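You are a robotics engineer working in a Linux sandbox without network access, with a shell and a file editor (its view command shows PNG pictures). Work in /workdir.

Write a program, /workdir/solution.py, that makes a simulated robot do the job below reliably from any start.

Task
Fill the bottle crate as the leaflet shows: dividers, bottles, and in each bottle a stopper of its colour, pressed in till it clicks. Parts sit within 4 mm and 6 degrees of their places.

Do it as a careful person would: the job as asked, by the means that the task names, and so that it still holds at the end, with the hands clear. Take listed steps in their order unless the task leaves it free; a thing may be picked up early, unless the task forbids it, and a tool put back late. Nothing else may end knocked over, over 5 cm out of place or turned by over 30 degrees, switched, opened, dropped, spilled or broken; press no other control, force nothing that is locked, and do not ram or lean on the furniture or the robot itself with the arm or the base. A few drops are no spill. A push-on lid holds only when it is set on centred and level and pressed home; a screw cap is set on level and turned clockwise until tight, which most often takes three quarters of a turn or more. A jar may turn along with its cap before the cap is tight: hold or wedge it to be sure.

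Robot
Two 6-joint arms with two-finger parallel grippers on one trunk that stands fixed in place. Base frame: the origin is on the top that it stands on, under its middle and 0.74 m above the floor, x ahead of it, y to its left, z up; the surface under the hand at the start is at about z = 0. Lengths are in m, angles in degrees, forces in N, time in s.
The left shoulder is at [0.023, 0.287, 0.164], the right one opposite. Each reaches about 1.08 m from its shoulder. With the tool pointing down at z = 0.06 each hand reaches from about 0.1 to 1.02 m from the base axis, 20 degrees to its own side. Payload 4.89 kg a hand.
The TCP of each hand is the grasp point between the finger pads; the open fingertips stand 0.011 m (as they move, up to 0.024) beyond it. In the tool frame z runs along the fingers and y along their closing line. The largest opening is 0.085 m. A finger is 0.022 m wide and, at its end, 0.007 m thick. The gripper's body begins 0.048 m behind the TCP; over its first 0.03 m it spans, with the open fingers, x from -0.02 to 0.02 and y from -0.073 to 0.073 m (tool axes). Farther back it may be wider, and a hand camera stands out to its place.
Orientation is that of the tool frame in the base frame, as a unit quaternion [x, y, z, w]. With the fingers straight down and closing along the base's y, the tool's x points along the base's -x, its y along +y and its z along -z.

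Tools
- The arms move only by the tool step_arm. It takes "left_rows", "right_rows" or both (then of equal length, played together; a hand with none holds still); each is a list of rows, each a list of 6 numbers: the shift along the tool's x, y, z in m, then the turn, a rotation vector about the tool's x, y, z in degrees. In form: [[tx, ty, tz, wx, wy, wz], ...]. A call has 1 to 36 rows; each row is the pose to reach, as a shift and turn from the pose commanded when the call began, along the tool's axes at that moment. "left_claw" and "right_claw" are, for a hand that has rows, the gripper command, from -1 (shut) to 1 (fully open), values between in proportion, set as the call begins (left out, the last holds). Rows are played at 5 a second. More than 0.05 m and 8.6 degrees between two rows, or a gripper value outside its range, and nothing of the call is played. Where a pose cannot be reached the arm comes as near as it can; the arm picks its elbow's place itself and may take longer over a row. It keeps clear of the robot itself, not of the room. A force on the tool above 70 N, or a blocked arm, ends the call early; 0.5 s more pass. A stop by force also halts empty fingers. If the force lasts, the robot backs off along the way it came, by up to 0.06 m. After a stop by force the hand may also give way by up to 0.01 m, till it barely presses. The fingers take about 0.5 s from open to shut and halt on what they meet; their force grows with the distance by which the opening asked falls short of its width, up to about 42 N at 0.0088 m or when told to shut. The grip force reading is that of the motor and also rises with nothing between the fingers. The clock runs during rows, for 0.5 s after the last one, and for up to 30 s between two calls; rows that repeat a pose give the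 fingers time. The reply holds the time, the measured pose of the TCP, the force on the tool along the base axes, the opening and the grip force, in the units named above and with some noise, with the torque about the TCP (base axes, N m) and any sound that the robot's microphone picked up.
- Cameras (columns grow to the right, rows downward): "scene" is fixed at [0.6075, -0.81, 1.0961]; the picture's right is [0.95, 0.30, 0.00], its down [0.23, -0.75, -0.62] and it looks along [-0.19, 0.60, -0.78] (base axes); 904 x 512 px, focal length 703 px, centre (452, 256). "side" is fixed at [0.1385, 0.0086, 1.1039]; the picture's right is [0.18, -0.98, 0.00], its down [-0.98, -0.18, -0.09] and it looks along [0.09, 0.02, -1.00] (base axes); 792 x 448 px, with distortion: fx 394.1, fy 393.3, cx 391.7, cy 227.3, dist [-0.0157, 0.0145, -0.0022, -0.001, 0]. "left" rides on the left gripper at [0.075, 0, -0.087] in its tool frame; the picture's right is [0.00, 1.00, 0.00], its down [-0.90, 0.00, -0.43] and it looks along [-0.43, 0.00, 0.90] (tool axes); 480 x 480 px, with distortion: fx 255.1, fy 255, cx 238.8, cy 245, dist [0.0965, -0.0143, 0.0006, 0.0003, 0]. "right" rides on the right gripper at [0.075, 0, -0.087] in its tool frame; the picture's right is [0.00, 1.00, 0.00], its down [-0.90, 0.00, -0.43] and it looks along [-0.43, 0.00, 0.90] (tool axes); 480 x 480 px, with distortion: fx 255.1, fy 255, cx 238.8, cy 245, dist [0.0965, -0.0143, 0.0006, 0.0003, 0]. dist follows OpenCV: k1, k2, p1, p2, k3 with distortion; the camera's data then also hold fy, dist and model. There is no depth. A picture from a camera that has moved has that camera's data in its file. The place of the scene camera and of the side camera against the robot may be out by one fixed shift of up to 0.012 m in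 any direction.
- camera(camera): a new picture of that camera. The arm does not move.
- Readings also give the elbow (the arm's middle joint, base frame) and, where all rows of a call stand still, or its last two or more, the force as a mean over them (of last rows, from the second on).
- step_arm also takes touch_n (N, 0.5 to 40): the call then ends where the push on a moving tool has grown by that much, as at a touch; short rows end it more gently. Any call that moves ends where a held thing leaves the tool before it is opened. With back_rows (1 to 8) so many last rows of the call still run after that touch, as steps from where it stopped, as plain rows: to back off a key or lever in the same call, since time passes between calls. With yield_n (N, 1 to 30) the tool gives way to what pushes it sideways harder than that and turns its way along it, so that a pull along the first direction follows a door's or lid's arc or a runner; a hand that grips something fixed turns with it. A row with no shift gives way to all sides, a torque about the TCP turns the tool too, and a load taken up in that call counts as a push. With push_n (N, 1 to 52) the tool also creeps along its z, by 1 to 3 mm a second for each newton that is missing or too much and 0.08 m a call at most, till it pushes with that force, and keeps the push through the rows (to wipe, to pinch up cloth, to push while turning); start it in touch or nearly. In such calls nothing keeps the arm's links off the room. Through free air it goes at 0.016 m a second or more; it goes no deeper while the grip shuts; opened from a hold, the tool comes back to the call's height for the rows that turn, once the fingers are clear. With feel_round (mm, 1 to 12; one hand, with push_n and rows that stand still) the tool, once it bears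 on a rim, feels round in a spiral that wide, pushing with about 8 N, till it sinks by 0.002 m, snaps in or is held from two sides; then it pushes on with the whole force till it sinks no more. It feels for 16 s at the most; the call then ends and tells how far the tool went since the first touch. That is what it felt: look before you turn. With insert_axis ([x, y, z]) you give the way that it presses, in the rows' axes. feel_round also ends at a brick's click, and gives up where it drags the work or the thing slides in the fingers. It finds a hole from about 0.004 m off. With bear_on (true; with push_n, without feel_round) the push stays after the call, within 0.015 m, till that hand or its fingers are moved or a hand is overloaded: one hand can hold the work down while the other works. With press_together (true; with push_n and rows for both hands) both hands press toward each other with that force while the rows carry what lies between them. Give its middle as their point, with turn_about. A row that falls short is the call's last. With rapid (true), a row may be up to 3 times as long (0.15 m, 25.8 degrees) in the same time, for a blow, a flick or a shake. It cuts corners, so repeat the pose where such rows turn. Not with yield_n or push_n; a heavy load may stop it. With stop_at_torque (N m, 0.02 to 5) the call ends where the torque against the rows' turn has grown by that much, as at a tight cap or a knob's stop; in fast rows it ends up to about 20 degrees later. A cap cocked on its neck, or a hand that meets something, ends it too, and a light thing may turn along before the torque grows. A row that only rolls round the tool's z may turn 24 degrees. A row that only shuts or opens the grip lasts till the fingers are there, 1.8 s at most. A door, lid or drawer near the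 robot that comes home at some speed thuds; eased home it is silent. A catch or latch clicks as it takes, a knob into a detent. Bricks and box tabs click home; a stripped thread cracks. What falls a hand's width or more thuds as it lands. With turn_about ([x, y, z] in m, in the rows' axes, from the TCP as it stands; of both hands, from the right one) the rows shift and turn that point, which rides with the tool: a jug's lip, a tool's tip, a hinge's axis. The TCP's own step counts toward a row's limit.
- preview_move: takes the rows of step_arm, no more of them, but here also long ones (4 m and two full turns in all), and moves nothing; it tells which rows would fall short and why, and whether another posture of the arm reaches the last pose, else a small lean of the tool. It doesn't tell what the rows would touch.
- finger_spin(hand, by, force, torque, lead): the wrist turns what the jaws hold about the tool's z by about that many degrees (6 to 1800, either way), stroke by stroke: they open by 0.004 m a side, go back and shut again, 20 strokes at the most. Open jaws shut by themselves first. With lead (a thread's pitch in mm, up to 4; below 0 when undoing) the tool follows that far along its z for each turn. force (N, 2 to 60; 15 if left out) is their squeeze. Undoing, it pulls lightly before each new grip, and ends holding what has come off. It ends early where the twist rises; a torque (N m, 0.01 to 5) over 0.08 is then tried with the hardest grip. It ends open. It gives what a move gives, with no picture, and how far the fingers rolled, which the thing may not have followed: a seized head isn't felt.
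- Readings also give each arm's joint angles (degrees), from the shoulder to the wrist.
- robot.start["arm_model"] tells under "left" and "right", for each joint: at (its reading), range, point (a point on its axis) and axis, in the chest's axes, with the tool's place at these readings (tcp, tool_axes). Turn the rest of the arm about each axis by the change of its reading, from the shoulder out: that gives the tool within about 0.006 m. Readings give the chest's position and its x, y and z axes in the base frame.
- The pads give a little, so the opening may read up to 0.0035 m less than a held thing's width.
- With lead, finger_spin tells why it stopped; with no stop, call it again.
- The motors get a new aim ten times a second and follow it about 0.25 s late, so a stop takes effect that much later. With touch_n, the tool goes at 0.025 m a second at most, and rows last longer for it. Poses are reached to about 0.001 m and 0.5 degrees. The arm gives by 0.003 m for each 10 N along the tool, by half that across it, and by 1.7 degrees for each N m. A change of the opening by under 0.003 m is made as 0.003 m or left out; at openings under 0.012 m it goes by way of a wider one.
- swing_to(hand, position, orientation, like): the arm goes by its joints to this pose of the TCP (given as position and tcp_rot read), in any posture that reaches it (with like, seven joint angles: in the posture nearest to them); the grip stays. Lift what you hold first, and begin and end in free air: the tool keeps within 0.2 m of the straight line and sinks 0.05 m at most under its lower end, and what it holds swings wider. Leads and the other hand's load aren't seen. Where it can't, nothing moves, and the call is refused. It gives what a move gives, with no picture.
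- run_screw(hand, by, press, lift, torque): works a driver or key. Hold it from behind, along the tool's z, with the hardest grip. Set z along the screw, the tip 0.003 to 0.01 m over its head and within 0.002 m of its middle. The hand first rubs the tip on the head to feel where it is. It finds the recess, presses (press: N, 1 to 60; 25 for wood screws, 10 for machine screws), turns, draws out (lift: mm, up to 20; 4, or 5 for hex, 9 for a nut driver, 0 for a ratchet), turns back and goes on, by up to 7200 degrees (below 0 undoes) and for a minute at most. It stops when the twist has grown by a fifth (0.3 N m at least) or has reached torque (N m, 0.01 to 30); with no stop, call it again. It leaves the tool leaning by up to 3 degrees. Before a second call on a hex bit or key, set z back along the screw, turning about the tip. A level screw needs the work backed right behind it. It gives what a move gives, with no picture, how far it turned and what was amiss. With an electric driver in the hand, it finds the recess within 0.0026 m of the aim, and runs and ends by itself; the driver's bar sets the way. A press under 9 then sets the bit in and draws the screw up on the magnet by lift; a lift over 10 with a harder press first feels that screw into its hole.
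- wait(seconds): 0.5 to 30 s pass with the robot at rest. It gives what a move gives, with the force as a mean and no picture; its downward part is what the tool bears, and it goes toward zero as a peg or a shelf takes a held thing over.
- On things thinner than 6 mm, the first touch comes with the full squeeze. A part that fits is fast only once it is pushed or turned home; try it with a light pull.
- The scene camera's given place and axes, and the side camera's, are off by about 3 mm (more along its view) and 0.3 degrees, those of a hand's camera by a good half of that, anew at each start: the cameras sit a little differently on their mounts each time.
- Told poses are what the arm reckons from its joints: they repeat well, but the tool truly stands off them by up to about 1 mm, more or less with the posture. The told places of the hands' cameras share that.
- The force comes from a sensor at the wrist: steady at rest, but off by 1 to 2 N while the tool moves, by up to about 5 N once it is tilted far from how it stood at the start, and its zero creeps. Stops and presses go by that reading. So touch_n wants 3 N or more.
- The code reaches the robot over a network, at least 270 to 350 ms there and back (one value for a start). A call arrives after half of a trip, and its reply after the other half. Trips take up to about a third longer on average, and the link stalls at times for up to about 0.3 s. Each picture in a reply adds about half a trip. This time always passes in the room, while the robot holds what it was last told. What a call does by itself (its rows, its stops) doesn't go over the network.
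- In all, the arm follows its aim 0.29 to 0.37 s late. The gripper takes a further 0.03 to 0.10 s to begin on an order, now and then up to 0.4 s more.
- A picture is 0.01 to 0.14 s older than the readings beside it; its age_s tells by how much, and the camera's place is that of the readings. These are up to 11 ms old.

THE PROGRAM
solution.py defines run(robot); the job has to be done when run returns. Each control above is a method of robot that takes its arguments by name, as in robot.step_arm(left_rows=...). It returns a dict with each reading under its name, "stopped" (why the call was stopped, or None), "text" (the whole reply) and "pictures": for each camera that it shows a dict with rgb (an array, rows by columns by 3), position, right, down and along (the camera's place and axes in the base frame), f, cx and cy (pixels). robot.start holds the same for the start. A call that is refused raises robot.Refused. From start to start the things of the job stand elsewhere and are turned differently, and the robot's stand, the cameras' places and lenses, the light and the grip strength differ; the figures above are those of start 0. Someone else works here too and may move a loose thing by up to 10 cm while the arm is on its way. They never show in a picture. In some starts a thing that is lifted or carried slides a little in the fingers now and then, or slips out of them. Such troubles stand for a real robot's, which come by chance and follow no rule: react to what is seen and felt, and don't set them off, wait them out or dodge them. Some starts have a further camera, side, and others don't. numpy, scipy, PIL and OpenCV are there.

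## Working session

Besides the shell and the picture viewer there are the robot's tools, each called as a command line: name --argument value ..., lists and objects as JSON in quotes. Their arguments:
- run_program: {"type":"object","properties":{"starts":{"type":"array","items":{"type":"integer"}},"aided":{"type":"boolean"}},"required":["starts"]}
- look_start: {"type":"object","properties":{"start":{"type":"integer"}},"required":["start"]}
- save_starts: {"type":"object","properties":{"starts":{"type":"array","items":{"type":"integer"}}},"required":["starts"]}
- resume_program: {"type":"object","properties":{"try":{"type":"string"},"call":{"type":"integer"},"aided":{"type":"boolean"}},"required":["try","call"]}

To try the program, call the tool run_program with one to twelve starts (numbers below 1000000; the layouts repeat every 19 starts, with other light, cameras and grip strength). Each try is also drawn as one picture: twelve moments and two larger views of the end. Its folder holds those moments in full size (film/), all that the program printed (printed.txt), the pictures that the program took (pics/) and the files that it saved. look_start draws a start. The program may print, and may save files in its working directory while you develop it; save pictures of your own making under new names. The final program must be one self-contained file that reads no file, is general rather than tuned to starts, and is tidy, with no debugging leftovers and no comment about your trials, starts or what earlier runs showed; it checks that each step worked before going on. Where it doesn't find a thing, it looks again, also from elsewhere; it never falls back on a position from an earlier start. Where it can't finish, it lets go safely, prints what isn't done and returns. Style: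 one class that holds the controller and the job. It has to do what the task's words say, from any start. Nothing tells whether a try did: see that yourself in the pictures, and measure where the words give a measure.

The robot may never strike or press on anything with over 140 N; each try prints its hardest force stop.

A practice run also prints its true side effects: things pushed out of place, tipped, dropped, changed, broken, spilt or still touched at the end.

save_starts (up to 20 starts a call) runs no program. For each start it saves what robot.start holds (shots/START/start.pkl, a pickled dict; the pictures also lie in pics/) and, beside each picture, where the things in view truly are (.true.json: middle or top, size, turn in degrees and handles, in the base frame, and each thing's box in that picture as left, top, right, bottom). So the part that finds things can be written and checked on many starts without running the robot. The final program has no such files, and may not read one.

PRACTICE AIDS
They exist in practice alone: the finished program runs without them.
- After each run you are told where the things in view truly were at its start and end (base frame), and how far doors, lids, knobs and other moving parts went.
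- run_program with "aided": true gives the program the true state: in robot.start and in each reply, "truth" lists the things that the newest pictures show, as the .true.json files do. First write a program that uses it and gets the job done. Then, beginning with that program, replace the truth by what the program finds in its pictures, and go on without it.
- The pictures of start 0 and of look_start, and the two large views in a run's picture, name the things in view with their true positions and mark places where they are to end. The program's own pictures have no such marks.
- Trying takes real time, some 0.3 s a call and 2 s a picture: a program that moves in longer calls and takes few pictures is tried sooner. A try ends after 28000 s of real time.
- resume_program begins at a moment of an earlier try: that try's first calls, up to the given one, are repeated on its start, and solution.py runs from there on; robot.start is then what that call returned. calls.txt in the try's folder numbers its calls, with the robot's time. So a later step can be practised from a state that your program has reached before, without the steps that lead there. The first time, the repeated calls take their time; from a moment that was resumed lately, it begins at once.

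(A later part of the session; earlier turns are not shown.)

```bash
cd /workdir && cat src/35_fit.py src/40_survey.py
```

```text
    # ------------------------------------------------------------------ measuring things by their edges

    @classmethod
    @functools.cache
    def edges_of(cls, kind):
        """Convex pieces whose outlines show as edges: the solid ones, and flat ones that face up."""
        if kind == "bottle":
            rings = cls.BOTTLE_NECK[-1:], cls.BOTTLE_MOUTH, cls.BOTTLE_BODY[-1:]
            return ([cls.lathe(cls.BOTTLE_BODY), cls.lathe(cls.BOTTLE_NECK[1:])],
                    [cls.lathe(ring) for ring in rings])
        if kind == "stopper":
            return ([cls.lathe(cls.STOPPER_HEAD), cls.lathe(cls.STOPPER_SHANK)],
                    [cls.lathe(cls.STOPPER_HEAD[-1:])])
        if kind == "pads":
            return [], [np.array([(-z, side * y, 0.011) for y in cls.PAD_Y for z in cls.PAD_Z])
                        for side in (-1, 1)]
        size = getattr(cls, kind.upper())
        tops = [size, size - (2 * cls.CRATE_WALL, 2 * cls.CRATE_WALL, 0)]
        return [cls.box(size)], [cls.box(top, low=1) for top in tops[:1 + (kind == "crate")]]

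    def edge_points(self, view, thing):
        """Points on the edges of a thing that the view shows, and the picture's normal at each."""
        eye = view.lens[:3, 3]
        solids, flats = ([self.apply(thing.pose, piece) for piece in pieces]
                         for pieces in self.edges_of(thing.kind))
        solids.sort(key=lambda piece: np.linalg.norm(piece.mean(axis=0) - eye))
        flats = [piece for piece in flats if self.unit(eye - piece[0]) @ thing.pose[:3, 2] > 0.15]
        points, normals = [], []
        for index, piece in enumerate(flats + solids):
            local = (piece - eye) @ view.lens[:3, :3]
            flat = np.float32(local[:, :2] / np.maximum(local[:, 2:], 0.002))
            hull = cv2.convexHull(flat * 100, returnPoints=False).ravel()
            loop = piece[np.r_[hull, hull[0]]]
            way = np.r_[0, np.cumsum(np.linalg.norm(np.diff(loop, axis=0), axis=1))]
            marks = np.arange(0, way[-1], np.linalg.norm(piece.mean(axis=0) - eye) / 160)
            here, before, after = (np.transpose([np.interp(marks + step, way, axis, period=way[-1])
                                                 for axis in loop.T]) for step in (0, -0.0008, 0.0008))
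            pixels = self.project(view, here)
            first = self.unit(pixels - self.project(view, before))
            second = self.unit(self.project(view, after) - pixels)
            hidden = ~view.free
            if index >= len(flats):
                hidden = hidden | self.paint(view, flats[:1] + solids[:index - len(flats)])
            clear = cv2.erode(np.uint8(~hidden), np.ones((5, 5)), borderValue=0)
            shown = (self.sample(clear, pixels[None])[0] > 0.99) & (np.sum(first * second, 1) > 0.9)
            points.append(here[shown])
            normals.append(self.unit(first + second)[shown] @ [[0, -1], [1, 0]])
        points, normals = np.concatenate(points), np.concatenate(normals)
        sight = eye - points
        shares = np.linspace(0, 0.8, 40)[:, None, None]
        shown = self.room_at(points + shares * sight, [thing]).min(axis=0) > 0.001
        return points[shown], normals[shown]

    def edge_strength(self, view, pixels, normals, offsets):
        """How fast the colour changes across each edge point, at each offset along its normal."""
        grid = pixels[:, None] + offsets[:, None] * normals[:, None]
        along = normals[:, None, ::-1] * (1, -1)
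        image = cv2.GaussianBlur(np.float32(view.rgb), (0, 0), 0.7)
        colours = np.mean([self.sample(image, grid + step * along) for step in (-1, 0, 1)], axis=0)
        change = np.gradient(colours, offsets, axis=1)
        change -= 0.6 * change.mean(axis=2, keepdims=True)
        return np.linalg.norm(change, axis=2) / (10 + np.sqrt(colours.mean(axis=(1, 2))))[:, None]

    def fit(self, view, thing, frame, spread):
        """Moves a thing until its edges lie on those in a view. Returns the share that do.

        spread: how far it may be off, as shifts along and turns about the axes of frame.
        """
        def pose_at(steps):
            return self.displaced(frame, steps * spread) @ relative

        relative, steps, share = np.linalg.solve(frame, thing.pose), np.zeros(6), 0
        offsets = np.arange(-20, 20.1, 0.25)
        for search in (True, False, False):
            points, normals = self.edge_points(view, thing)
            if len(points) < 20:
                return 0
            pixels, own = self.project(view, points), self.apply(np.linalg.inv(thing.pose), points)
            slopes = np.transpose([np.sum((self.project(view, self.apply(pose_at(steps + nudge), own))
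                                           - pixels) * normals, axis=1) for nudge in np.eye(6) / 50]) * 50
            weights = np.sum(slopes * np.linalg.solve(slopes.T @ slopes + np.eye(6), slopes.T).T, axis=1)
            weights = np.sqrt(weights / weights.mean())
            strength = self.edge_strength(view, pixels, normals, offsets)
            change = self.best_change(strength, offsets, slopes, weights) if search else np.zeros(6)
            for width in (1.2, 0.8, 0.8) if search else (0.8, 0.6, 0.6):
                gaps, firmness = self.nearest_edges(strength, offsets, slopes @ change)
                trust = weights * firmness / (1 + (gaps / width) ** 2) ** 2
                change += np.linalg.solve(slopes.T * trust @ slopes + np.eye(6),
                                          slopes.T @ (trust * gaps) - steps - change)
            steps += change
            thing.pose = pose_at(steps)
            share = np.average(firmness * np.exp(-gaps ** 2 / 2), weights=weights)
        return share

    @staticmethod
    def nearest_edges(strength, offsets, expected):
        """For each point the way to the nearest clear edge, and from 0 to 1 how clear that is."""
        left, middle, right = strength[:, :-2], strength[:, 1:-1], strength[:, 2:]
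        apart = offsets[1:-1] - expected[:, None]
        firmness = middle ** 2 / (middle ** 2 + 0.12 ** 2) * ((middle > left) & (middle >= right))
        pick = np.arange(len(expected)), np.argmax(firmness * np.exp(-apart ** 2 / 4), axis=1)
        fine = (right - left)[pick] / np.maximum((4 * middle - 2 * left - 2 * right)[pick], 1e-6)
        return apart[pick] + np.clip(fine, -0.5, 0.5) * (offsets[1] - offsets[0]), firmness[pick]

    def best_change(self, strength, offsets, slopes, weights):
        """The change of pose, in spreads, that puts the most points on edges: a narrowing search."""
        sharp = strength - ndimage.uniform_filter1d(strength, 33, axis=1) / 2
        worth = sharp / (np.abs(sharp) + 0.2) * weights[:, None] / len(weights)
        best = np.zeros((1, 6))
        for blur, scatter in zip((6, 5, 4, 3, 2, 2, 1), 0.62 ** np.arange(7)):
            smooth = ndimage.gaussian_filter1d(worth, blur, axis=1)
            tries = np.resize(best, (1500, 6))
            fresh = self.random.normal(size=tries.shape) * scatter
            tries = np.r_[best, tries + fresh * (self.random.uniform(size=tries.shape) < 0.7)]
            columns = np.int32(np.clip((tries @ slopes.T - offsets[0]) * 4 + 0.5, 0, len(offsets) - 1))
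            scores = smooth[np.arange(len(smooth)), columns].sum(axis=1) - 0.004 * np.sum(tries ** 2, 1)
            best = tries[np.argsort(-scores)[:25]]
        return best[0]

    def calibrate(self, view):
        """Finds how a camera truly sits on its hand, from the pads of the open fingers."""
        placed = view.tool @ self.pose(pitch=90)
        pads = SimpleNamespace(kind="pads", pose=placed)
        bare = SimpleNamespace(**{**vars(view), "free": np.ones_like(view.free)})
        share = self.fit(bare, pads, view.tool, (0.003, 0.002, 0.003, 0, 0, 0.2))
        if share > self.mount_trust[view.hand]:
            self.mount_trust[view.hand] = share
            lens = placed @ np.linalg.solve(pads.pose, view.lens)
            self.mount[view.hand] = np.linalg.solve(view.tool, lens)
            vars(view).update(vars(self.view_from(view.hand, self.joints(view.hand), view.tool)))

    def rests_near(self, view, thing):
        """The ways in which a part may rest on a level top with its middle on the same line of sight."""
        eye, middle = view.lens[:3, 3], self.middle_of(thing)
        own = self.apply(np.linalg.inv(thing.pose), middle)
        rests = self.resting_poses(thing.kind, self.ground_under(middle) * (middle[2] > 0.027))
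        if thing.kind == "stopper":
            poses = [self.pose(yaw=self.yaw_of(thing.pose) + yaw) @ rest for rest in rests
                     for yaw in (range(0, 360, 30) if 1 < self.tilt_of(rest) < 179 else [0])]
        else:
            turns = self.turns_of(thing.kind, 3)
            poses = np.concatenate([self.pose(yaw=yaw) @ rest @ turns
                                    for rest in rests for yaw in range(0, 360, 2)])
            poses = [poses[np.argmax(np.sum(poses[:, :3, :3] * thing.pose[:3, :3], axis=(1, 2)))]]
        for pose in poses:
            at = self.apply(pose, own)
            pose[:2, 3] += (eye + (middle - eye) * (at[2] - eye[2]) / (middle[2] - eye[2]) - at)[:2]
        return poses

    def measure(self, thing, view):
        """Finds a thing's exact pose in a close view. Returns whether it shows there."""
        if thing not in self.things:
            return False
        before, loose_stopper = thing.pose, thing.kind == "stopper" and not thing.packed
        rise = 0.0015 * (thing.kind == "crate" or thing.packed and thing.kind != "bottle")
        level = np.array([0.004, 0.004, rise, 0, 0, 12 if loose_stopper else 3])
        starts = [(pose, level) for pose in (self.rests_near(view, thing) if loose_stopper or thing.askew
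                                             else [before])]
        if thing.askew:
            starts.append((before, np.repeat([0.003, 2.5], 3)))
        shares, poses = [], []
        for start, spread in starts:
            thing.pose = start
            shares.append(self.fit(view, thing, self.pose(self.middle_of(thing)), spread))
            poses.append(self.raised(thing.pose, (start[2, 3] - thing.pose[2, 3]) * (spread is level)))
        best = 0
        if len(starts) > 1:
            clues = [self.clues(view, thing)] + [clue for _, clue in thing.clues]
            support = self.support(thing, np.array(poses), clues)
            if thing.askew and np.linalg.norm(self.offset(poses[0], poses[-1])[3:]) < 15:
                support[-1] = support[0]
            freedom = np.array([spread is not level for _, spread in starts])
            best = np.argmax(shares + 0.6 * support / max(support.max(), 1) - 0.08 * freedom)
        thing.measured = shares[best] > (0.65 if thing.kind == "divider" else 0.48)
        thing.pose, thing.misses = (poses[best], 0) if thing.measured else (before, thing.misses)
        self.follow_crate()
        return thing.measured

    def measure_load(self, hand, view):
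        """Finds how the held part sits in the fingers: it may have slid down and turned in them.

        The further a guess is from how the part was taken, the better it has to fit.
        """
        load, best = self.held[hand], 0.5
        pivot = self.pose(self.apply(view.tool, (0, 0, 0.012)), self.yaw_of(view.tool))
        across, turn = (0.0008, 2) if load.thing.kind == "stopper" else (0.002, 4)
        firm, loose = (across, 0.001, 0.0012, 0.4, 0.5, 0.4), (across, 0.001, 0.003, 0.4, turn, 0.4)
        taken = view.tool @ load.grip
        guesses = (0, firm, 0), (0, loose, 0.04), (0.009, loose, 0.1), (0.018, loose, 0.1)
        for slide, spread, handicap in guesses:
            load.thing.pose = self.raised(taken, -slide)
            share = self.fit(view, load.thing, pivot, spread) - handicap
            risen = (load.thing.pose @ np.linalg.solve(taken, pivot) - pivot)[2, 3]
            if share > best and risen < 0.0025:
                best, load.grip = share, np.linalg.solve(view.tool, load.thing.pose)
        load.thing.pose = view.tool @ load.grip

    # ------------------------------------------------------------------ looking round

    def new_thing(self, kind, colour):
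        return SimpleNamespace(serial=next(self.serial), kind=kind, colour=colour, pose=None,
                               quality=0, clues=[], misses=0, measured=False, askew=False,
                               packed=False, clicked=False)

    def forget(self, thing):
        """Drops a thing from the map; the table round its last place wants a new look."""
        self.things = [other for other in self.things if other is not thing]
        self.unseen = np.maximum(self.unseen, self.surroundings(thing))

    def surroundings(self, thing):
        distance = np.linalg.norm(self.cells[..., :2] - self.middle_of(thing)[:2], axis=-1)
        return 4 * np.exp(-(distance / 0.15) ** 2)

    @staticmethod
    def vague(thing):
        """One view does not tell the pose of a thing that lies askew."""
        return thing.askew and not thing.measured and len(thing.clues) < 3

    def known(self, kind, colour=None):
        return [thing for thing in self.things
                if thing.kind == kind and colour in (None, thing.colour) and not self.vague(thing)]

    def has_fallen(self, thing):
        """Whether a part of this sort is missing and may have come to rest anyhow."""
        sort = thing.kind, thing.colour
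        return sort in self.fallen and len(self.known(*sort)) < 2

    def loads(self):
        return [load.thing for load in self.held.values() if load]

    def follow_crate(self):
        """Keeps the crate's x axis pointing as before; if it has been moved, so have its contents."""
        for crate in sorted(self.known("crate"), key=lambda thing: thing.quality)[-1:]:
            if crate.pose[:3, 0] @ self.crate_frame[:3, 0] < 0:
                crate.pose = crate.pose @ self.pose(yaw=180)
            change = self.offset(self.crate_frame, crate.pose)
            if np.linalg.norm(change[:2]) + abs(change[5]) / 600 > 0.007:
                for thing in self.things:
                    if thing.packed:
                        thing.pose = crate.pose @ np.linalg.solve(self.crate_frame, thing.pose)
            elif not crate.measured:
                continue
            self.crate_frame = crate.pose

    def coverage(self, view):
        """How well a view shows each cell of the table, from 0 to 1."""
        tall = self.shapes_of(t for t in self.things if t.kind in ("bottle", "crate", "leaflet"))
        shown = self.sample(view.free & ~self.paint(view, tall), self.project(view, self.cells))
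        sideways = np.linalg.norm(self.cells[..., :2] - view.lens[:2, 3], axis=-1)
        return shown * np.clip((0.55 - sideways) / 0.25, 0, 1)

    def chart(self, view):
        """Notes where the table's top shows. Walls may stand right behind its far and left edges."""
        pixels = self.project(view, self.cells)
        near = np.linalg.norm(self.cells[..., :2] - view.lens[:2, 3], axis=-1) < 0.55
        shown = self.sample(view.free, pixels) * near
        self.table_votes += [shown * self.sample(view.maps["table"], pixels), shown]
        top = self.table_votes[0] > 0.6 * self.table_votes[1] + 0.1
        xs, ys = self.cells[top.sum(axis=1) >= 8, 0, 0], self.cells[0, top.sum(axis=0) >= 8, 1]
        if len(xs) and len(ys):
            self.table_edges = np.array([(xs.min(), ys.min()), (xs.max(), ys.max())]) + [[-0.03], [0.03]]
            self.walls = np.maximum(self.walls, self.table_edges[1] - 0.02)
        rays = self.rays[view.hand] @ view.lens[:3, :3].T
        ground = view.lens[:2, 3] - view.lens[2, 3] * rays[..., :2] / np.minimum(rays[..., 2:], -0.01)
        view.over_table = np.all((ground > self.table_edges[0]) & (ground < self.table_edges[1]), axis=2)

    def look(self, hand):
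        """Takes a picture and brings the map up to date with it."""
        picture = self.robot.camera(camera=hand)["pictures"][hand]
        tool = self.lens_pose(picture) @ np.linalg.inv(self.told_mount[hand])
        view = self.view_from(hand, self.joints(hand), tool)
        view.rgb = picture["rgb"]
        if self.opening(hand) > self.FULL_OPENING - 0.001 and self.mount_trust[hand] < 0.85:
            self.calibrate(view)
        if self.held[hand]:
            self.held[hand].thing.pose = tool @ self.held[hand].grip
        self.study(view)
        self.unseen *= 1 - 0.8 * self.coverage(view)
        return view

    def viewpoints(self):
        """Poses high over the table, each with the cells that it would show."""
        options = []
        for hand in self.HANDS:
            if self.held[hand]:
                continue
            poses = np.array([self.tool_pose((x, y, 0.37), yaw, 20) for x in (0.2, 0.33, 0.46, 0.59)
                              for y in np.arange(-0.6, 0.7, 0.15) for yaw in (-70, 0, 70)])
            costs = self.rate(hand, poses[:, None])
            for pose, cost in zip(poses[np.isfinite(costs)], costs[np.isfinite(costs)]):
                shows = self.coverage(self.view_from(hand, self.joints_for(hand, pose)[0], pose))
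                options.append(self.option(hand, pose[None], 0, self.FULL_OPENING, effort=cost, shows=shows))
        return options

    def explore(self, found, rest=np.inf):
        """Looks where least has been seen, until found() holds and no view adds more than rest (m^2)."""
        options = []
        for count in range(16):
            if count % 4 == 0:
                options = self.viewpoints()
            vague = list(filter(self.vague, self.things))
            wanted = self.unseen + sum(map(self.surroundings, vague))
            wanted *= self.room_at(self.cells, vague) > 0
            wanted *= np.where(np.all(self.cells[..., :2] < self.walls, axis=-1), 1, 0.3)
            for option in options:
                option.cost = -np.sum(wanted * option.shows) * 0.02 ** 2 / (1 + 0.3 * option.effort)
            if found() and -min((o.cost for o in options), default=0) < rest:
                break
            taken = self.go_to_best(options)
            if taken is None:
                break
            options = [option for option in options if option is not taken]
            self.unseen *= 1 - 0.5 * taken.shows
            self.look(taken.hand)
            for thing in vague:
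                thing.misses += 1
                if thing.misses > 4 and thing in self.things and self.vague(thing):
                    self.things.remove(thing)
        return found()

    def need(self, kind, colour=None, fits=lambda thing: True):
        """The known things of a kind; the table is searched if there is none."""
        def matches():
            return [t for t in self.known(kind, colour) if fits(t)]

        if not matches():
            self.unseen = np.maximum(self.unseen, 0.5)
            self.fallen |= {(kind, colour)} & set(self.PARTS)
            if not self.explore(matches):
                raise RuntimeError(f"no {colour + ' ' if colour else ''}{kind} can be seen")
        return matches()

    def survey(self):
        """Maps the table. The shoulders are low enough to knock a bottle over, so they do not swing
        forward until all bottles have been seen."""
        ranges = {hand: self.joint_range[hand].copy() for hand in self.HANDS}
        for hand in self.HANDS:
            pan = self.posture(hand)[0]
            self.joint_range[hand][:, 0] = pan - 4, pan + 4 if pan < -30 else ranges[hand][1, 0]
        try:
            for hand in self.HANDS:
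                pan, roll = self.posture(hand)[[0, 5]]
                postures = [(pan, lift, 80 - lift, 60, 90, turn) for lift in (-12, -20) for turn in (0, roll)]
                self.go_to_best([self.option(hand, pose[None], rank)
                                 for rank, pose in enumerate(self.skeleton(hand, postures)[0])])
                self.look(hand)
            self.explore(lambda: len(self.known("bottle")) >= 6)
        finally:
            self.joint_range = ranges
        self.explore(self.all_found, rest=0.025)
        self.surveyed = True

    def all_found(self):
        return (bool(self.known("crate") and self.known("leaflet"))
                and all(len(self.known(*part)) >= 2 for part in self.PARTS))
```

```bash
cd /workdir && ./fk 2>&1 | cut -c1-160; ./mk real; awk 'length>110{print FILENAME": "FNR}' src/[0-9]*.py
```

```text
0 t 622.0 cpu 14 survey pics 0 mingap 0.015 put_down 0 []
1 t 651.6 cpu 16 survey pics 0 mingap 0.007 put_down 0 []
2 t 621.0 cpu 13 survey pics 0 mingap 0.011 put_down 0 []
3 t 637.6 cpu 19 survey pics 0 mingap -0.009 put_down 1 []
4 t 591.8 cpu 13 survey pics 0 mingap 0.015 put_down 0 []
5 t 604.8 cpu 12 survey pics 0 mingap 0.005 put_down 0 []
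6 t 589.0 cpu 12 survey pics 0 mingap 0.012 put_down 0 []
7 t 598.0 cpu 13 survey pics 0 mingap -0.016 put_down 0 []
8 t 611.0 cpu 15 survey pics 0 mingap 0.014 put_down 0 []
9 t 593.4 cpu 13 survey pics 0 mingap 0.014 put_down 0 []
10 t 606.6 cpu 13 survey pics 0 mingap -0.010 put_down 0 []
11 t 600.0 cpu 14 survey pics 0 mingap 0.012 put_down 0 []
12 t 594.0 cpu 12 survey pics 0 mingap 0.014 put_down 0 []
13 t 606.8 cpu 12 survey pics 0 mingap 0.011 put_down 0 []
14 t 623.2 cpu 12 survey pics 0 mingap 0.012 put_down 0 []
15 t 591.6 cpu 12 survey pics 0 mingap -0.020 put_down 0 []
16 t 597.4 cpu 12 survey pics 0 mingap 0.014 put_down 0 []
17 t 612.6 cpu 14 survey pics 0 mingap 0.012 put_down 0 []
18 t 597.6 cpu 13 survey pics 0 mingap 0.014 put_down 0 []
```

run_program --starts '[41,45,46,47,48,49,50,51,52,53]' --aided true

```text
start 41: the program ran to its end; ended at 723 s after 342 calls; force stops 0; side effects: none; picture: runs/030_start41/film.png
truly, at the start (base frame, m): slotted divider middle [0.415, -0.205, 0.044], turned 9.0 degrees; slotted divider middle [0.424, -0.261, 0.044], turned 9.0 degrees; cream liqueur bottle middle [0.332, 0.193, 0.075], turned 10.0 degrees; cream liqueur bottle middle [0.398, 0.319, 0.075], turned 125.0 degrees; red liqueur bottle middle [0.188, -0.002, 0.075], turned -19.0 degrees; red liqueur bottle middle [0.5, 0.101, 0.075], turned 72.0 degrees; green liqueur bottle middle [0.218, 0.11, 0.075], turned 38.0 degrees; green liqueur bottle middle [0.207, 0.3, 0.075], turned -61.0 degrees; cream stopper middle [0.337, -0.333, 0.015], turned 99.0 degrees; cream stopper middle [0.385, -0.478, 0.015], turned -125.0 degrees; red stopper middle [0.342, -0.184, 0.015], turned -169.0 degrees; red stopper middle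 [0.155, -0.069, 0.015], turned 5.0 degrees; green stopper middle [0.2, -0.388, 0.015], turned -123.0 degrees; green stopper middle [0.483, -0.109, 0.015], turned -160.0 degrees; bottle crate middle [0.36, -0.01, 0.035], turned -90.0 degrees; leaflet middle [0.648, 0.144, 0.133], turned -91.0 degrees
truly, at the end (base frame, m): slotted divider middle [0.363, 0.022, 0.04], turned 0.0 degrees; slotted divider middle [0.364, -0.04, 0.04], turned 0.0 degrees; cream liqueur bottle middle [0.395, 0.055, 0.083], turned -9.0 degrees; cream liqueur bottle middle [0.332, 0.054, 0.083], turned 82.0 degrees; red liqueur bottle middle [0.394, -0.01, 0.083], turned 48.0 degrees; red liqueur bottle middle [0.333, -0.009, 0.083], turned 48.0 degrees; green liqueur bottle middle [0.394, -0.07, 0.083], turned 52.0 degrees; green liqueur bottle middle [0.334, -0.071, 0.083], turned -128.0 degrees; cream stopper middle [0.332, 0.054, 0.159], turned 112.0 degrees; cream stopper middle [0.395, 0.055, 0.159], turned -65.0 degrees; red stopper middle [0.333, -0.009, 0.159], turned 125.0 degrees; red stopper middle [0.394, -0.01, 0.159], turned 33.0 degrees; green stopper middle [0.334, -0.071, 0.159], turned 178.0 degrees; green stopper middle [0.394, -0.07, 0.159], turned -94.0 degrees; bottle crate middle [0.363, -0.009, 0.035], turned -90.0 degrees; divider rack middle [0.42, -0.233, 0.013], turned 9.0 degrees

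start 45: the program ran to its end; ended at 659 s after 325 calls; force stops 0; side effects: none; picture: runs/030_start45/film.png
truly, at the start (base frame, m): slotted divider middle [0.487, -0.328, 0.044], turned -17.0 degrees; slotted divider middle [0.47, -0.382, 0.044], turned -17.0 degrees; cream liqueur bottle middle [0.378, 0.211, 0.075], turned -17.0 degrees; cream liqueur bottle middle [0.098, 0.083, 0.075], turned 113.0 degrees; red liqueur bottle middle [0.185, 0.053, 0.075], turned -30.0 degrees; red liqueur bottle middle [0.412, 0.052, 0.075], turned -105.0 degrees; green liqueur bottle middle [0.495, 0.024, 0.075], turned -174.0 degrees; green liqueur bottle middle [0.263, 0.26, 0.075], turned 98.0 degrees; cream stopper middle [0.459, -0.457, 0.015], turned -138.0 degrees; cream stopper middle [0.485, -0.201, 0.015], turned 116.0 degrees; red stopper middle [0.336, -0.25, 0.015], turned 125.0 degrees; red stopper middle [0.447, -0.257, 0.015], turned 34.0 degrees; green stopper middle [0.155, -0.138, 0.015], turned -14.0 degrees; green stopper middle [0.265, -0.256, 0.015], turned 58.0 degrees; leaflet middle [0.661, 0.035, 0.133], turned -94.0 degrees; divider rack middle [0.478, -0.355, 0.013], turned -17.0 degrees
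truly, at the end (base frame, m): slotted divider middle [0.358, -0.141, 0.04], turned 0.0 degrees; slotted divider middle [0.359, -0.08, 0.04], turned 0.0 degrees; cream liqueur bottle middle [0.328, -0.048, 0.083], turned -29.0 degrees; cream liqueur bottle middle [0.39, -0.049, 0.083], turned 73.0 degrees; red liqueur bottle middle [0.328, -0.112, 0.083], turned -78.0 degrees; red liqueur bottle middle [0.39, -0.112, 0.083], turned -151.0 degrees; green liqueur bottle middle [0.39, -0.173, 0.083], turned 171.0 degrees; green liqueur bottle middle [0.329, -0.174, 0.083], turned 63.0 degrees; cream stopper middle [0.39, -0.049, 0.159], turned -91.0 degrees; cream stopper middle [0.328, -0.048, 0.159], turned 136.0 degrees; red stopper middle [0.328, -0.112, 0.159], turned 92.0 degrees; red stopper middle [0.39, -0.112, 0.159], turned 83.0 degrees; green stopper middle [0.39, -0.173, 0.159], turned -1.0 degrees; green stopper middle [0.329, -0.174, 0.159], turned 21.0 degrees; bottle crate middle [0.359, -0.11, 0.035], turned -90.0 degrees

start 46: the program ran to its end; ended at 672 s after 329 calls; force stops 0; side effects: none; picture: runs/030_start46/film.png
truly, at the start (base frame, m): slotted divider middle [0.498, -0.195, 0.044], turned -2.0 degrees; slotted divider middle [0.496, -0.251, 0.044], turned -2.0 degrees; cream liqueur bottle middle [0.225, 0.37, 0.075], turned -14.0 degrees; cream liqueur bottle middle [0.288, 0.224, 0.075], turned -92.0 degrees; red liqueur bottle middle [0.521, 0.171, 0.075], turned 83.0 degrees; red liqueur bottle middle [0.501, -0.101, 0.075], turned -32.0 degrees; green liqueur bottle middle [0.213, 0.149, 0.075], turned -115.0 degrees; green liqueur bottle middle [0.424, 0.494, 0.075], turned -165.0 degrees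; cream stopper middle [0.226, -0.397, 0.015], turned 91.0 degrees; cream stopper middle [0.138, -0.233, 0.015], turned 110.0 degrees; red stopper middle [0.534, -0.32, 0.015], turned -111.0 degrees; red stopper middle [0.191, -0.091, 0.015], turned 67.0 degrees; green stopper middle [0.048, -0.192, 0.015], turned -46.0 degrees; green stopper middle [0.25, -0.143, 0.015], turned 24.0 degrees; divider rack middle [0.497, -0.223, 0.013], turned -2.0 degrees; leaflet middle [0.661, 0.143, 0.133], turned -90.0 degrees
truly, at the end (base frame, m): slotted divider middle [0.359, -0.041, 0.04], turned 0.0 degrees; slotted divider middle [0.359, 0.021, 0.04], turned 0.0 degrees; cream liqueur bottle middle [0.327, 0.052, 0.083], turned -41.0 degrees; cream liqueur bottle middle [0.389, 0.051, 0.083], turned -106.0 degrees; red liqueur bottle middle [0.328, -0.01, 0.083], turned 69.0 degrees; red liqueur bottle middle [0.39, -0.01, 0.083], turned -48.0 degrees; green liqueur bottle middle [0.389, -0.072, 0.083], turned -141.0 degrees; green liqueur bottle middle [0.327, -0.073, 0.083], turned 137.0 degrees; cream stopper middle [0.327, 0.052, 0.159], turned -179.0 degrees; cream stopper middle [0.389, 0.051, 0.159], turned 137.0 degrees; red stopper middle [0.328, -0.01, 0.159], turned -94.0 degrees; red stopper middle [0.39, -0.01, 0.159], turned 68.0 degrees; green stopper middle [0.389, -0.072, 0.159], turned -4.0 degrees; green stopper middle [0.327, -0.073, 0.159], turned 64.0 degrees; bottle crate middle [0.359, -0.01, 0.035], turned -90.0 degrees

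start 47: the program ran to its end; ended at 633 s after 321 calls; force stops 0; side effects: none; picture: runs/030_start47/film.png
truly, at the start (base frame, m): slotted divider middle [0.563, -0.183, 0.044], turned 29.0 degrees; slotted divider middle [0.59, -0.232, 0.044], turned 29.0 degrees; cream liqueur bottle middle [0.162, -0.15, 0.075], turned -94.0 degrees; cream liqueur bottle middle [0.459, 0.362, 0.075], turned -156.0 degrees; red liqueur bottle middle [0.267, 0.269, 0.075], turned -49.0 degrees; red liqueur bottle middle [0.434, 0.247, 0.075], turned -76.0 degrees; green liqueur bottle middle [0.424, 0.17, 0.075], turned -179.0 degrees; green liqueur bottle middle [0.191, -0.043, 0.075], turned 130.0 degrees; cream stopper middle [0.404, -0.161, 0.015], turned 113.0 degrees; cream stopper middle [0.282, -0.16, 0.015], turned -46.0 degrees; red stopper middle [0.489, -0.329, 0.015], turned -101.0 degrees; red stopper middle [0.112, -0.309, 0.015], turned 157.0 degrees; green stopper middle [0.552, -0.106, 0.015], turned 106.0 degrees; green stopper middle [0.198, -0.218, 0.015], turned -14.0 degrees; leaflet middle [0.631, 0.19, 0.133], turned -86.0 degrees; divider rack middle [0.576, -0.207, 0.013], turned 29.0 degrees
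truly, at the end (base frame, m): slotted divider middle [0.36, 0.02, 0.04], turned 0.0 degrees; slotted divider middle [0.359, -0.041, 0.04], turned 0.0 degrees; cream liqueur bottle middle [0.391, 0.052, 0.083], turned -66.0 degrees; cream liqueur bottle middle [0.33, 0.052, 0.083], turned 159.0 degrees; red liqueur bottle middle [0.331, -0.01, 0.083], turned -90.0 degrees; red liqueur bottle middle [0.391, -0.011, 0.083], turned -151.0 degrees; green liqueur bottle middle [0.33, -0.074, 0.083], turned 149.0 degrees; green liqueur bottle middle [0.391, -0.074, 0.083], turned 151.0 degrees; cream stopper middle [0.33, 0.052, 0.159], turned 55.0 degrees; cream stopper middle [0.391, 0.052, 0.159], turned -8.0 degrees; red stopper middle [0.391, -0.011, 0.159], turned -92.0 degrees; red stopper middle [0.331, -0.01, 0.159], turned -115.0 degrees; green stopper middle [0.33, -0.074, 0.159], turned 65.0 degrees; green stopper middle [0.391, -0.074, 0.159], turned 42.0 degrees; bottle crate middle [0.359, -0.01, 0.035], turned -90.0 degrees; boldo box middle [0.33, -1.04, 0.015], turned -82.0 degrees

start 48: the program ran to its end; ended at 640 s after 314 calls; force stops 0; side effects: none; picture: runs/030_start48/film.png
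truly, at the start (base frame, m): slotted divider middle [0.563, -0.244, 0.044], turned 13.0 degrees; slotted divider middle [0.576, -0.298, 0.044], turned 13.0 degrees; cream liqueur bottle middle [0.229, -0.024, 0.075], turned 110.0 degrees; cream liqueur bottle middle [0.382, 0.252, 0.075], turned 94.0 degrees; red liqueur bottle middle [0.228, 0.247, 0.075], turned -38.0 degrees; red liqueur bottle middle [0.499, 0.069, 0.075], turned -14.0 degrees; green liqueur bottle middle [0.254, 0.332, 0.075], turned 105.0 degrees; green liqueur bottle middle [0.337, 0.056, 0.075], turned -89.0 degrees; cream stopper middle [0.449, -0.283, 0.015], turned -73.0 degrees; cream stopper middle [0.21, -0.387, 0.015], turned -159.0 degrees; red stopper middle [0.462, -0.376, 0.015], turned -59.0 degrees; red stopper middle [0.485, -0.053, 0.015], turned 162.0 degrees; green stopper middle [0.328, -0.531, 0.015], turned -14.0 degrees; green stopper middle [0.229, -0.197, 0.015], turned -29.0 degrees; leaflet middle [0.658, 0.058, 0.133], turned -87.0 degrees; bottle crate middle [0.36, -0.11, 0.035], turned -90.0 degrees
truly, at the end (base frame, m): slotted divider middle [0.359, -0.141, 0.04], turned 0.0 degrees; slotted divider middle [0.359, -0.078, 0.04], turned 0.0 degrees; cream liqueur bottle middle [0.39, -0.046, 0.083], turned 87.0 degrees; cream liqueur bottle middle [0.328, -0.048, 0.083], turned 83.0 degrees; red liqueur bottle middle [0.329, -0.11, 0.083], turned -72.0 degrees; red liqueur bottle middle [0.39, -0.11, 0.083], turned 20.0 degrees; green liqueur bottle middle [0.328, -0.171, 0.083], turned 57.0 degrees; green liqueur bottle middle [0.39, -0.171, 0.083], turned -109.0 degrees; cream stopper middle [0.39, -0.046, 0.159], turned -81.0 degrees; cream stopper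 middle [0.328, -0.048, 0.159], turned -175.0 degrees; red stopper middle [0.39, -0.11, 0.159], turned -58.0 degrees; red stopper middle [0.329, -0.11, 0.159], turned 179.0 degrees; green stopper middle [0.328, -0.171, 0.159], turned -24.0 degrees; green stopper middle [0.39, -0.171, 0.159], turned 58.0 degrees; bottle crate middle [0.359, -0.11, 0.035], turned -90.0 degrees; stopper block middle [0.314, -0.385, 0.01], turned -90.0 degrees

start 49: the program ran to its end; ended at 666 s after 317 calls; force stops 0; side effects: none; picture: runs/030_start49/film.png
truly, at the start (base frame, m): slotted divider middle [0.565, -0.188, 0.044], turned -12.0 degrees; slotted divider middle [0.554, -0.243, 0.044], turned -12.0 degrees; cream liqueur bottle middle [0.447, 0.284, 0.075], turned 38.0 degrees; cream liqueur bottle middle [0.513, 0.066, 0.075], turned 7.0 degrees; red liqueur bottle middle [0.143, 0.133, 0.075], turned 86.0 degrees; red liqueur bottle middle [0.359, 0.197, 0.075], turned 36.0 degrees; green liqueur bottle middle [0.255, 0.25, 0.075], turned -46.0 degrees; green liqueur bottle middle [0.381, 0.383, 0.075], turned 115.0 degrees; cream stopper middle [0.203, -0.07, 0.015], turned 29.0 degrees; cream stopper middle [0.444, -0.207, 0.015], turned 24.0 degrees; red stopper middle [0.182, -0.162, 0.015], turned -48.0 degrees; red stopper middle [0.49, -0.418, 0.015], turned -81.0 degrees; green stopper middle [0.189, -0.338, 0.015], turned -101.0 degrees; green stopper middle [0.554, -0.364, 0.015], turned -123.0 degrees; leaflet middle [0.673, 0.105, 0.133], turned -91.0 degrees; divider rack middle [0.56, -0.215, 0.013], turned -12.0 degrees
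truly, at the end (base frame, m): slotted divider middle [0.36, 0.02, 0.04], turned 0.0 degrees; slotted divider middle [0.36, -0.042, 0.04], turned 0.0 degrees; cream liqueur bottle middle [0.329, 0.051, 0.083], turned 8.0 degrees; cream liqueur bottle middle [0.391, 0.051, 0.083], turned 1.0 degrees; red liqueur bottle middle [0.33, -0.011, 0.083], turned 113.0 degrees; red liqueur bottle middle [0.391, -0.012, 0.083], turned 38.0 degrees; green liqueur bottle middle [0.393, -0.073, 0.083], turned -82.0 degrees; green liqueur bottle middle [0.33, -0.073, 0.083], turned 55.0 degrees; cream stopper middle [0.329, 0.051, 0.159], turned 58.0 degrees; cream stopper middle [0.391, 0.051, 0.159], turned 26.0 degrees; red stopper middle [0.391, -0.012, 0.159], turned -18.0 degrees; red stopper middle [0.33, -0.011, 0.159], turned 38.0 degrees; green stopper middle [0.33, -0.073, 0.159], turned -69.0 degrees; green stopper middle [0.393, -0.073, 0.159], turned -72.0 degrees; bottle crate middle [0.36, -0.011, 0.035], turned -90.0 degrees

start 50: the program ran to its end; ended at 800 s after 385 calls; force stops 0; side effects: none; picture: runs/030_start50/film.png
truly, at the start (base frame, m): slotted divider middle [0.505, -0.197, 0.044], turned 0.0 degrees; slotted divider middle [0.505, -0.253, 0.044], turned 0.0 degrees; cream liqueur bottle middle [0.197, 0.047, 0.075], turned 99.0 degrees; cream liqueur bottle middle [0.498, 0.161, 0.075], turned 148.0 degrees; red liqueur bottle middle [0.374, 0.245, 0.075], turned -8.0 degrees; red liqueur bottle middle [0.524, -0.124, 0.075], turned -141.0 degrees; green liqueur bottle middle [0.386, 0.38, 0.075], turned -18.0 degrees; green liqueur bottle middle [0.32, 0.159, 0.075], turned 117.0 degrees; cream stopper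 middle [0.215, -0.035, 0.015], turned -14.0 degrees; cream stopper middle [0.649, -0.242, 0.015], turned 12.0 degrees; red stopper middle [0.121, -0.158, 0.015], turned 54.0 degrees; red stopper middle [0.55, -0.318, 0.015], turned 14.0 degrees; green stopper middle [0.225, -0.12, 0.015], turned 41.0 degrees; green stopper middle [0.147, -0.338, 0.015], turned 33.0 degrees; leaflet middle [0.668, 0.14, 0.133], turned -88.0 degrees; divider rack middle [0.505, -0.225, 0.013], turned 0.0 degrees
truly, at the end (base frame, m): slotted divider middle [0.358, -0.042, 0.04], turned 180.0 degrees; slotted divider middle [0.359, 0.02, 0.04], turned 0.0 degrees; cream liqueur bottle middle [0.326, 0.051, 0.083], turned 99.0 degrees; cream liqueur bottle middle [0.39, 0.05, 0.083], turned 123.0 degrees; red liqueur bottle middle [0.325, -0.012, 0.083], turned -71.0 degrees; red liqueur bottle middle [0.387, -0.014, 0.083], turned -154.0 degrees; green liqueur bottle middle [0.326, -0.073, 0.083], turned -45.0 degrees; green liqueur bottle middle [0.386, -0.075, 0.083], turned 91.0 degrees; cream stopper middle [0.326, 0.051, 0.159], turned -6.0 degrees; cream stopper middle [0.39, 0.05, 0.159], turned 46.0 degrees; red stopper middle [0.325, -0.012, 0.159], turned 90.0 degrees; red stopper middle [0.387, -0.014, 0.159], turned 35.0 degrees; green stopper middle [0.386, -0.075, 0.159], turned 105.0 degrees; green stopper middle [0.326, -0.073, 0.159], turned 34.0 degrees; bottle crate middle [0.358, -0.01, 0.035], turned -90.0 degrees

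start 51: the program ran to its end; ended at 701 s after 330 calls; force stops 0; side effects: none; picture: runs/030_start51/film.png
truly, at the start (base frame, m): slotted divider middle [0.565, -0.182, 0.044], turned 8.0 degrees; slotted divider middle [0.573, -0.238, 0.044], turned 8.0 degrees; cream liqueur bottle middle [0.19, 0.062, 0.075], turned -122.0 degrees; cream liqueur bottle middle [0.127, 0.176, 0.075], turned -72.0 degrees; red liqueur bottle middle [0.246, 0.343, 0.075], turned 44.0 degrees; red liqueur bottle middle [0.497, 0.219, 0.075], turned -93.0 degrees; green liqueur bottle middle [0.403, 0.143, 0.075], turned -31.0 degrees; green liqueur bottle middle [0.486, 0.428, 0.075], turned -68.0 degrees; cream stopper middle [0.443, -0.418, 0.015], turned -138.0 degrees; cream stopper middle [0.222, -0.07, 0.015], turned 164.0 degrees; red stopper middle [0.474, -0.286, 0.015], turned -111.0 degrees; red stopper middle [0.264, -0.177, 0.013], turned -110.0 degrees; green stopper middle [0.116, -0.127, 0.015], turned 145.0 degrees; green stopper middle [0.393, -0.165, 0.015], turned 152.0 degrees; leaflet middle [0.655, 0.116, 0.133], turned -92.0 degrees; divider rack middle [0.569, -0.21, 0.013], turned 8.0 degrees
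truly, at the end (base frame, m): slotted divider middle [0.359, 0.021, 0.04], turned 0.0 degrees; slotted divider middle [0.358, -0.041, 0.04], turned 0.0 degrees; cream liqueur bottle middle [0.389, 0.051, 0.083], turned -110.0 degrees; cream liqueur bottle middle [0.328, 0.051, 0.083], turned -68.0 degrees; red liqueur bottle middle [0.328, -0.011, 0.083], turned 55.0 degrees; red liqueur bottle middle [0.389, -0.009, 0.083], turned -147.0 degrees; green liqueur bottle middle [0.39, -0.071, 0.083], turned -54.0 degrees; green liqueur bottle middle [0.326, -0.071, 0.083], turned -131.0 degrees; cream stopper middle [0.328, 0.051, 0.159], turned -61.0 degrees; cream stopper middle [0.389, 0.051, 0.159], turned 153.0 degrees; red stopper middle [0.389, -0.009, 0.159], turned -75.0 degrees; red stopper middle [0.328, -0.011, 0.159], turned -118.0 degrees; green stopper middle [0.39, -0.071, 0.159], turned 167.0 degrees; green stopper middle [0.326, -0.071, 0.159], turned 96.0 degrees; bottle crate middle [0.358, -0.01, 0.035], turned -90.0 degrees

start 52: the program ran to its end; ended at 706 s after 336 calls; force stops 0; side effects: none; picture: runs/030_start52/film.png
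truly, at the start (base frame, m): slotted divider middle [0.505, -0.247, 0.044], turned 0.0 degrees; slotted divider middle [0.505, -0.303, 0.044], turned 0.0 degrees; cream liqueur bottle middle [0.217, -0.04, 0.075], turned 138.0 degrees; cream liqueur bottle middle [0.46, 0.14, 0.075], turned -40.0 degrees; red liqueur bottle middle [0.338, 0.164, 0.075], turned 61.0 degrees; red liqueur bottle middle [0.454, 0.253, 0.075], turned 121.0 degrees; green liqueur bottle middle [0.476, -0.016, 0.075], turned 12.0 degrees; green liqueur bottle middle [0.158, 0.139, 0.075], turned -25.0 degrees; cream stopper middle [0.129, -0.304, 0.015], turned 121.0 degrees; cream stopper middle [0.478, -0.407, 0.015], turned -107.0 degrees; red stopper middle [0.396, -0.211, 0.015], turned -136.0 degrees; red stopper middle [0.403, -0.357, 0.015], turned 160.0 degrees; green stopper middle [0.722, -0.227, 0.015], turned -13.0 degrees; green stopper middle [0.202, -0.223, 0.015], turned 91.0 degrees; leaflet middle [0.644, 0.025, 0.133], turned -91.0 degrees; bottle crate middle [0.36, -0.06, 0.035], turned -90.0 degrees
truly, at the end (base frame, m): slotted divider middle [0.359, -0.091, 0.04], turned 0.0 degrees; slotted divider middle [0.359, -0.029, 0.04], turned 0.0 degrees; cream liqueur bottle middle [0.391, 0.002, 0.083], turned 130.0 degrees; cream liqueur bottle middle [0.327, 0.002, 0.083], turned -40.0 degrees; red liqueur bottle middle [0.391, -0.06, 0.083], turned 82.0 degrees; red liqueur bottle middle [0.327, -0.06, 0.083], turned 99.0 degrees; green liqueur bottle middle [0.391, -0.122, 0.083], turned 4.0 degrees; green liqueur bottle middle [0.328, -0.123, 0.083], turned -63.0 degrees; cream stopper middle [0.327, 0.002, 0.159], turned -163.0 degrees; cream stopper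 middle [0.391, 0.002, 0.159], turned -44.0 degrees; red stopper middle [0.327, -0.06, 0.159], turned -161.0 degrees; red stopper middle [0.391, -0.06, 0.159], turned -148.0 degrees; green stopper middle [0.391, -0.122, 0.159], turned -21.0 degrees; green stopper middle [0.328, -0.123, 0.159], turned 137.0 degrees; bottle crate middle [0.359, -0.06, 0.035], turned -90.0 degrees; leaflet middle [0.644, 0.025, 0.133], turned -91.0 degrees

start 53: the program ran to its end; ended at 684 s after 321 calls; force stops 0; side effects: none; picture: runs/030_start53/film.png
truly, at the start (base frame, m): slotted divider middle [0.594, -0.219, 0.044], turned -11.0 degrees; slotted divider middle [0.584, -0.274, 0.044], turned -11.0 degrees; cream liqueur bottle middle [0.24, -0.007, 0.075], turned 159.0 degrees; cream liqueur bottle middle [0.232, 0.269, 0.075], turned -163.0 degrees; red liqueur bottle middle [0.366, 0.175, 0.075], turned 2.0 degrees; red liqueur bottle middle [0.452, 0.21, 0.075], turned -156.0 degrees; green liqueur bottle middle [0.423, 0.046, 0.075], turned -169.0 degrees; green liqueur bottle middle [0.192, -0.095, 0.075], turned 15.0 degrees; cream stopper middle [0.468, -0.479, 0.015], turned 121.0 degrees; cream stopper middle [0.482, -0.269, 0.015], turned -97.0 degrees; red stopper middle [0.419, -0.337, 0.015], turned 52.0 degrees; red stopper middle [0.226, -0.209, 0.015], turned 162.0 degrees; green stopper middle [0.494, -0.077, 0.015], turned -69.0 degrees; green stopper middle [0.163, -0.341, 0.015], turned -140.0 degrees; leaflet middle [0.636, 0.071, 0.133], turned -88.0 degrees; divider rack middle [0.589, -0.246, 0.013], turned -11.0 degrees
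truly, at the end (base frame, m): slotted divider middle [0.359, -0.141, 0.04], turned 0.0 degrees; slotted divider middle [0.359, -0.08, 0.04], turned 0.0 degrees; cream liqueur bottle middle [0.391, -0.049, 0.083], turned 145.0 degrees; cream liqueur bottle middle [0.328, -0.05, 0.083], turned 171.0 degrees; red liqueur bottle middle [0.389, -0.11, 0.083], turned 0.0 degrees; red liqueur bottle middle [0.327, -0.112, 0.083], turned -161.0 degrees; green liqueur bottle middle [0.326, -0.173, 0.083], turned 180.0 degrees; green liqueur bottle middle [0.39, -0.171, 0.083], turned 4.0 degrees; cream stopper middle [0.328, -0.05, 0.159], turned 175.0 degrees; cream stopper middle [0.391, -0.049, 0.159], turned -72.0 degrees; red stopper middle [0.389, -0.11, 0.159], turned 113.0 degrees; red stopper middle [0.327, -0.112, 0.159], turned -136.0 degrees; green stopper middle [0.39, -0.171, 0.159], turned -90.0 degrees; green stopper middle [0.326, -0.173, 0.159], turned -118.0 degrees; bottle crate middle [0.359, -0.11, 0.035], turned -90.0 degrees
```

```bash
cd /workdir; ./sumup 030; ./story runs/030_start41 "" 900 | cut -c1-260; ./story runs/030_start50 "" 900 | cut -c1-260
```

```text
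== 030_start41 snaps 6 thuds 0 leant 0 puts 1 END t 722.4 cpu 60 The crate is filled.
== 030_start45 snaps 6 thuds 0 leant 0 puts 0 END t 658.9 cpu 52 The crate is filled.
== 030_start46 snaps 6 thuds 0 leant 0 puts 0 END t 670.9 cpu 50 The crate is filled.
== 030_start47 snaps 6 thuds 0 leant 0 puts 0 END t 632.6 cpu 52 The crate is filled.
== 030_start48 snaps 6 thuds 0 leant 0 puts 0 END t 640.0 cpu 52 The crate is filled.
== 030_start49 snaps 6 thuds 0 leant 0 puts 0 END t 665.1 cpu 49 The crate is filled.
== 030_start50 snaps 6 thuds 0 leant 0 puts 1 END t 799.6 cpu 63 The crate is filled.
      1    the divider stopped 62 mm above its seat.
      1    the bottle slipped out of the fingers.
      1    the stopper does not show where it should be.
      1    no free way to the stopper's seat.
== 030_start51 snaps 6 thuds 0 leant 3 puts 0 END t 700.2 cpu 55 The crate is filled.
== 030_start52 snaps 6 thuds 0 leant 0 puts 0 END t 705.4 cpu 53 The crate is filled.
      1    the fingers did not close on the stopper.
      1    the stopper does not show where it should be.
== 030_start53 snaps 6 thuds 0 leant 0 puts 0 END t 683.6 cpu 55 The crate is filled.
END t 722.4 cpu 60
divider None:  Pld0 ins !divider stopped 62 mm above. ins => True
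bottle red:  Plb0 ins !bottle slipped. Prb36 put Prb0 ins => True
stopper green:  Pls30 !stopper does not show. Pls15 ins !no free way to the stopper's seat. ins press => True
END t 799.6 cpu 63
```

```bash
cd /workdir && cat sumup; grep -n -i "lean" runs/030_start51/log.txt | grep -v "pick " | cut -c1-420; grep -n "put_down\|pick.*stopper" runs/030_start41/log.txt | cut -c1-200
```

```text
#!/bin/bash
# usage: ./sumup RUN
for d in $(ls -d runs/$1_start* | sort -V); do f=$d/log.txt; [ -f $f ] || f=$d/printed.txt
echo "== ${d#runs/} snaps $(grep -c 'heard: snap' $f) thuds $(grep -c -i 'thud' $f) leant $(grep -c leant $f) puts $(grep -c put_down $f) $(grep -E '^END' $f) $(grep -E 'filled|Not done' $f | cut -c1-90)"
grep -E "Trying|CRASH|withdrawn" $f | sed 's/Trying again: /   /' | cut -c1-130 | uniq -c; done
328:    #257 t553.0 l n8 {'touch_n': 5} [0.2639, -0.1664, 0.0352] e [-0.7, 2.4, -1.9, -0.4, 0.0, -0.1] F [0.0, 0.0, -0.4] T [-0.02, -0.03, 0.01] w 0.0464 the left forearm leant on something, up to 26 N
329:    #258 t554.8 l n3 {'left_claw': -1.0} [0.2639, -0.1665, 0.035] e [-0.0, -0.0, 0.2, -0.1, 0.2, -0.1] F [1.1, 0.4, 2.2] T [0.01, 0.0, -0.01] w 0.0294 the left forearm leant on something, up to 29 N
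330:    #259 t556.3 l n3 {} [0.2632, -0.1655, 0.0525] e [1.9, -0.6, 2.8, 0.1, 0.5, -0.1] F [-0.3, -1.1, -1.0] T [0.11, -0.06, 0.02] w 0.0294 the left forearm leant on something, up to 18 N
226:  pick right stopper [0.386, -0.478] lean 0 cost 0.29
255:  pick left stopper [0.337, -0.334] lean 0 cost 0.42
285:  pick left stopper [0.156, -0.069] lean 0 cost 0.19
316:  pick right stopper [0.342, -0.183] lean 30 cost 4.00
323:  put_down
337:  pick left stopper [0.36, -0.442] lean 45 cost 2.74
367:  pick left stopper [0.483, -0.109] lean 0 cost 0.57
398:  pick left stopper [0.2, -0.388] lean 15 cost 0.96
```

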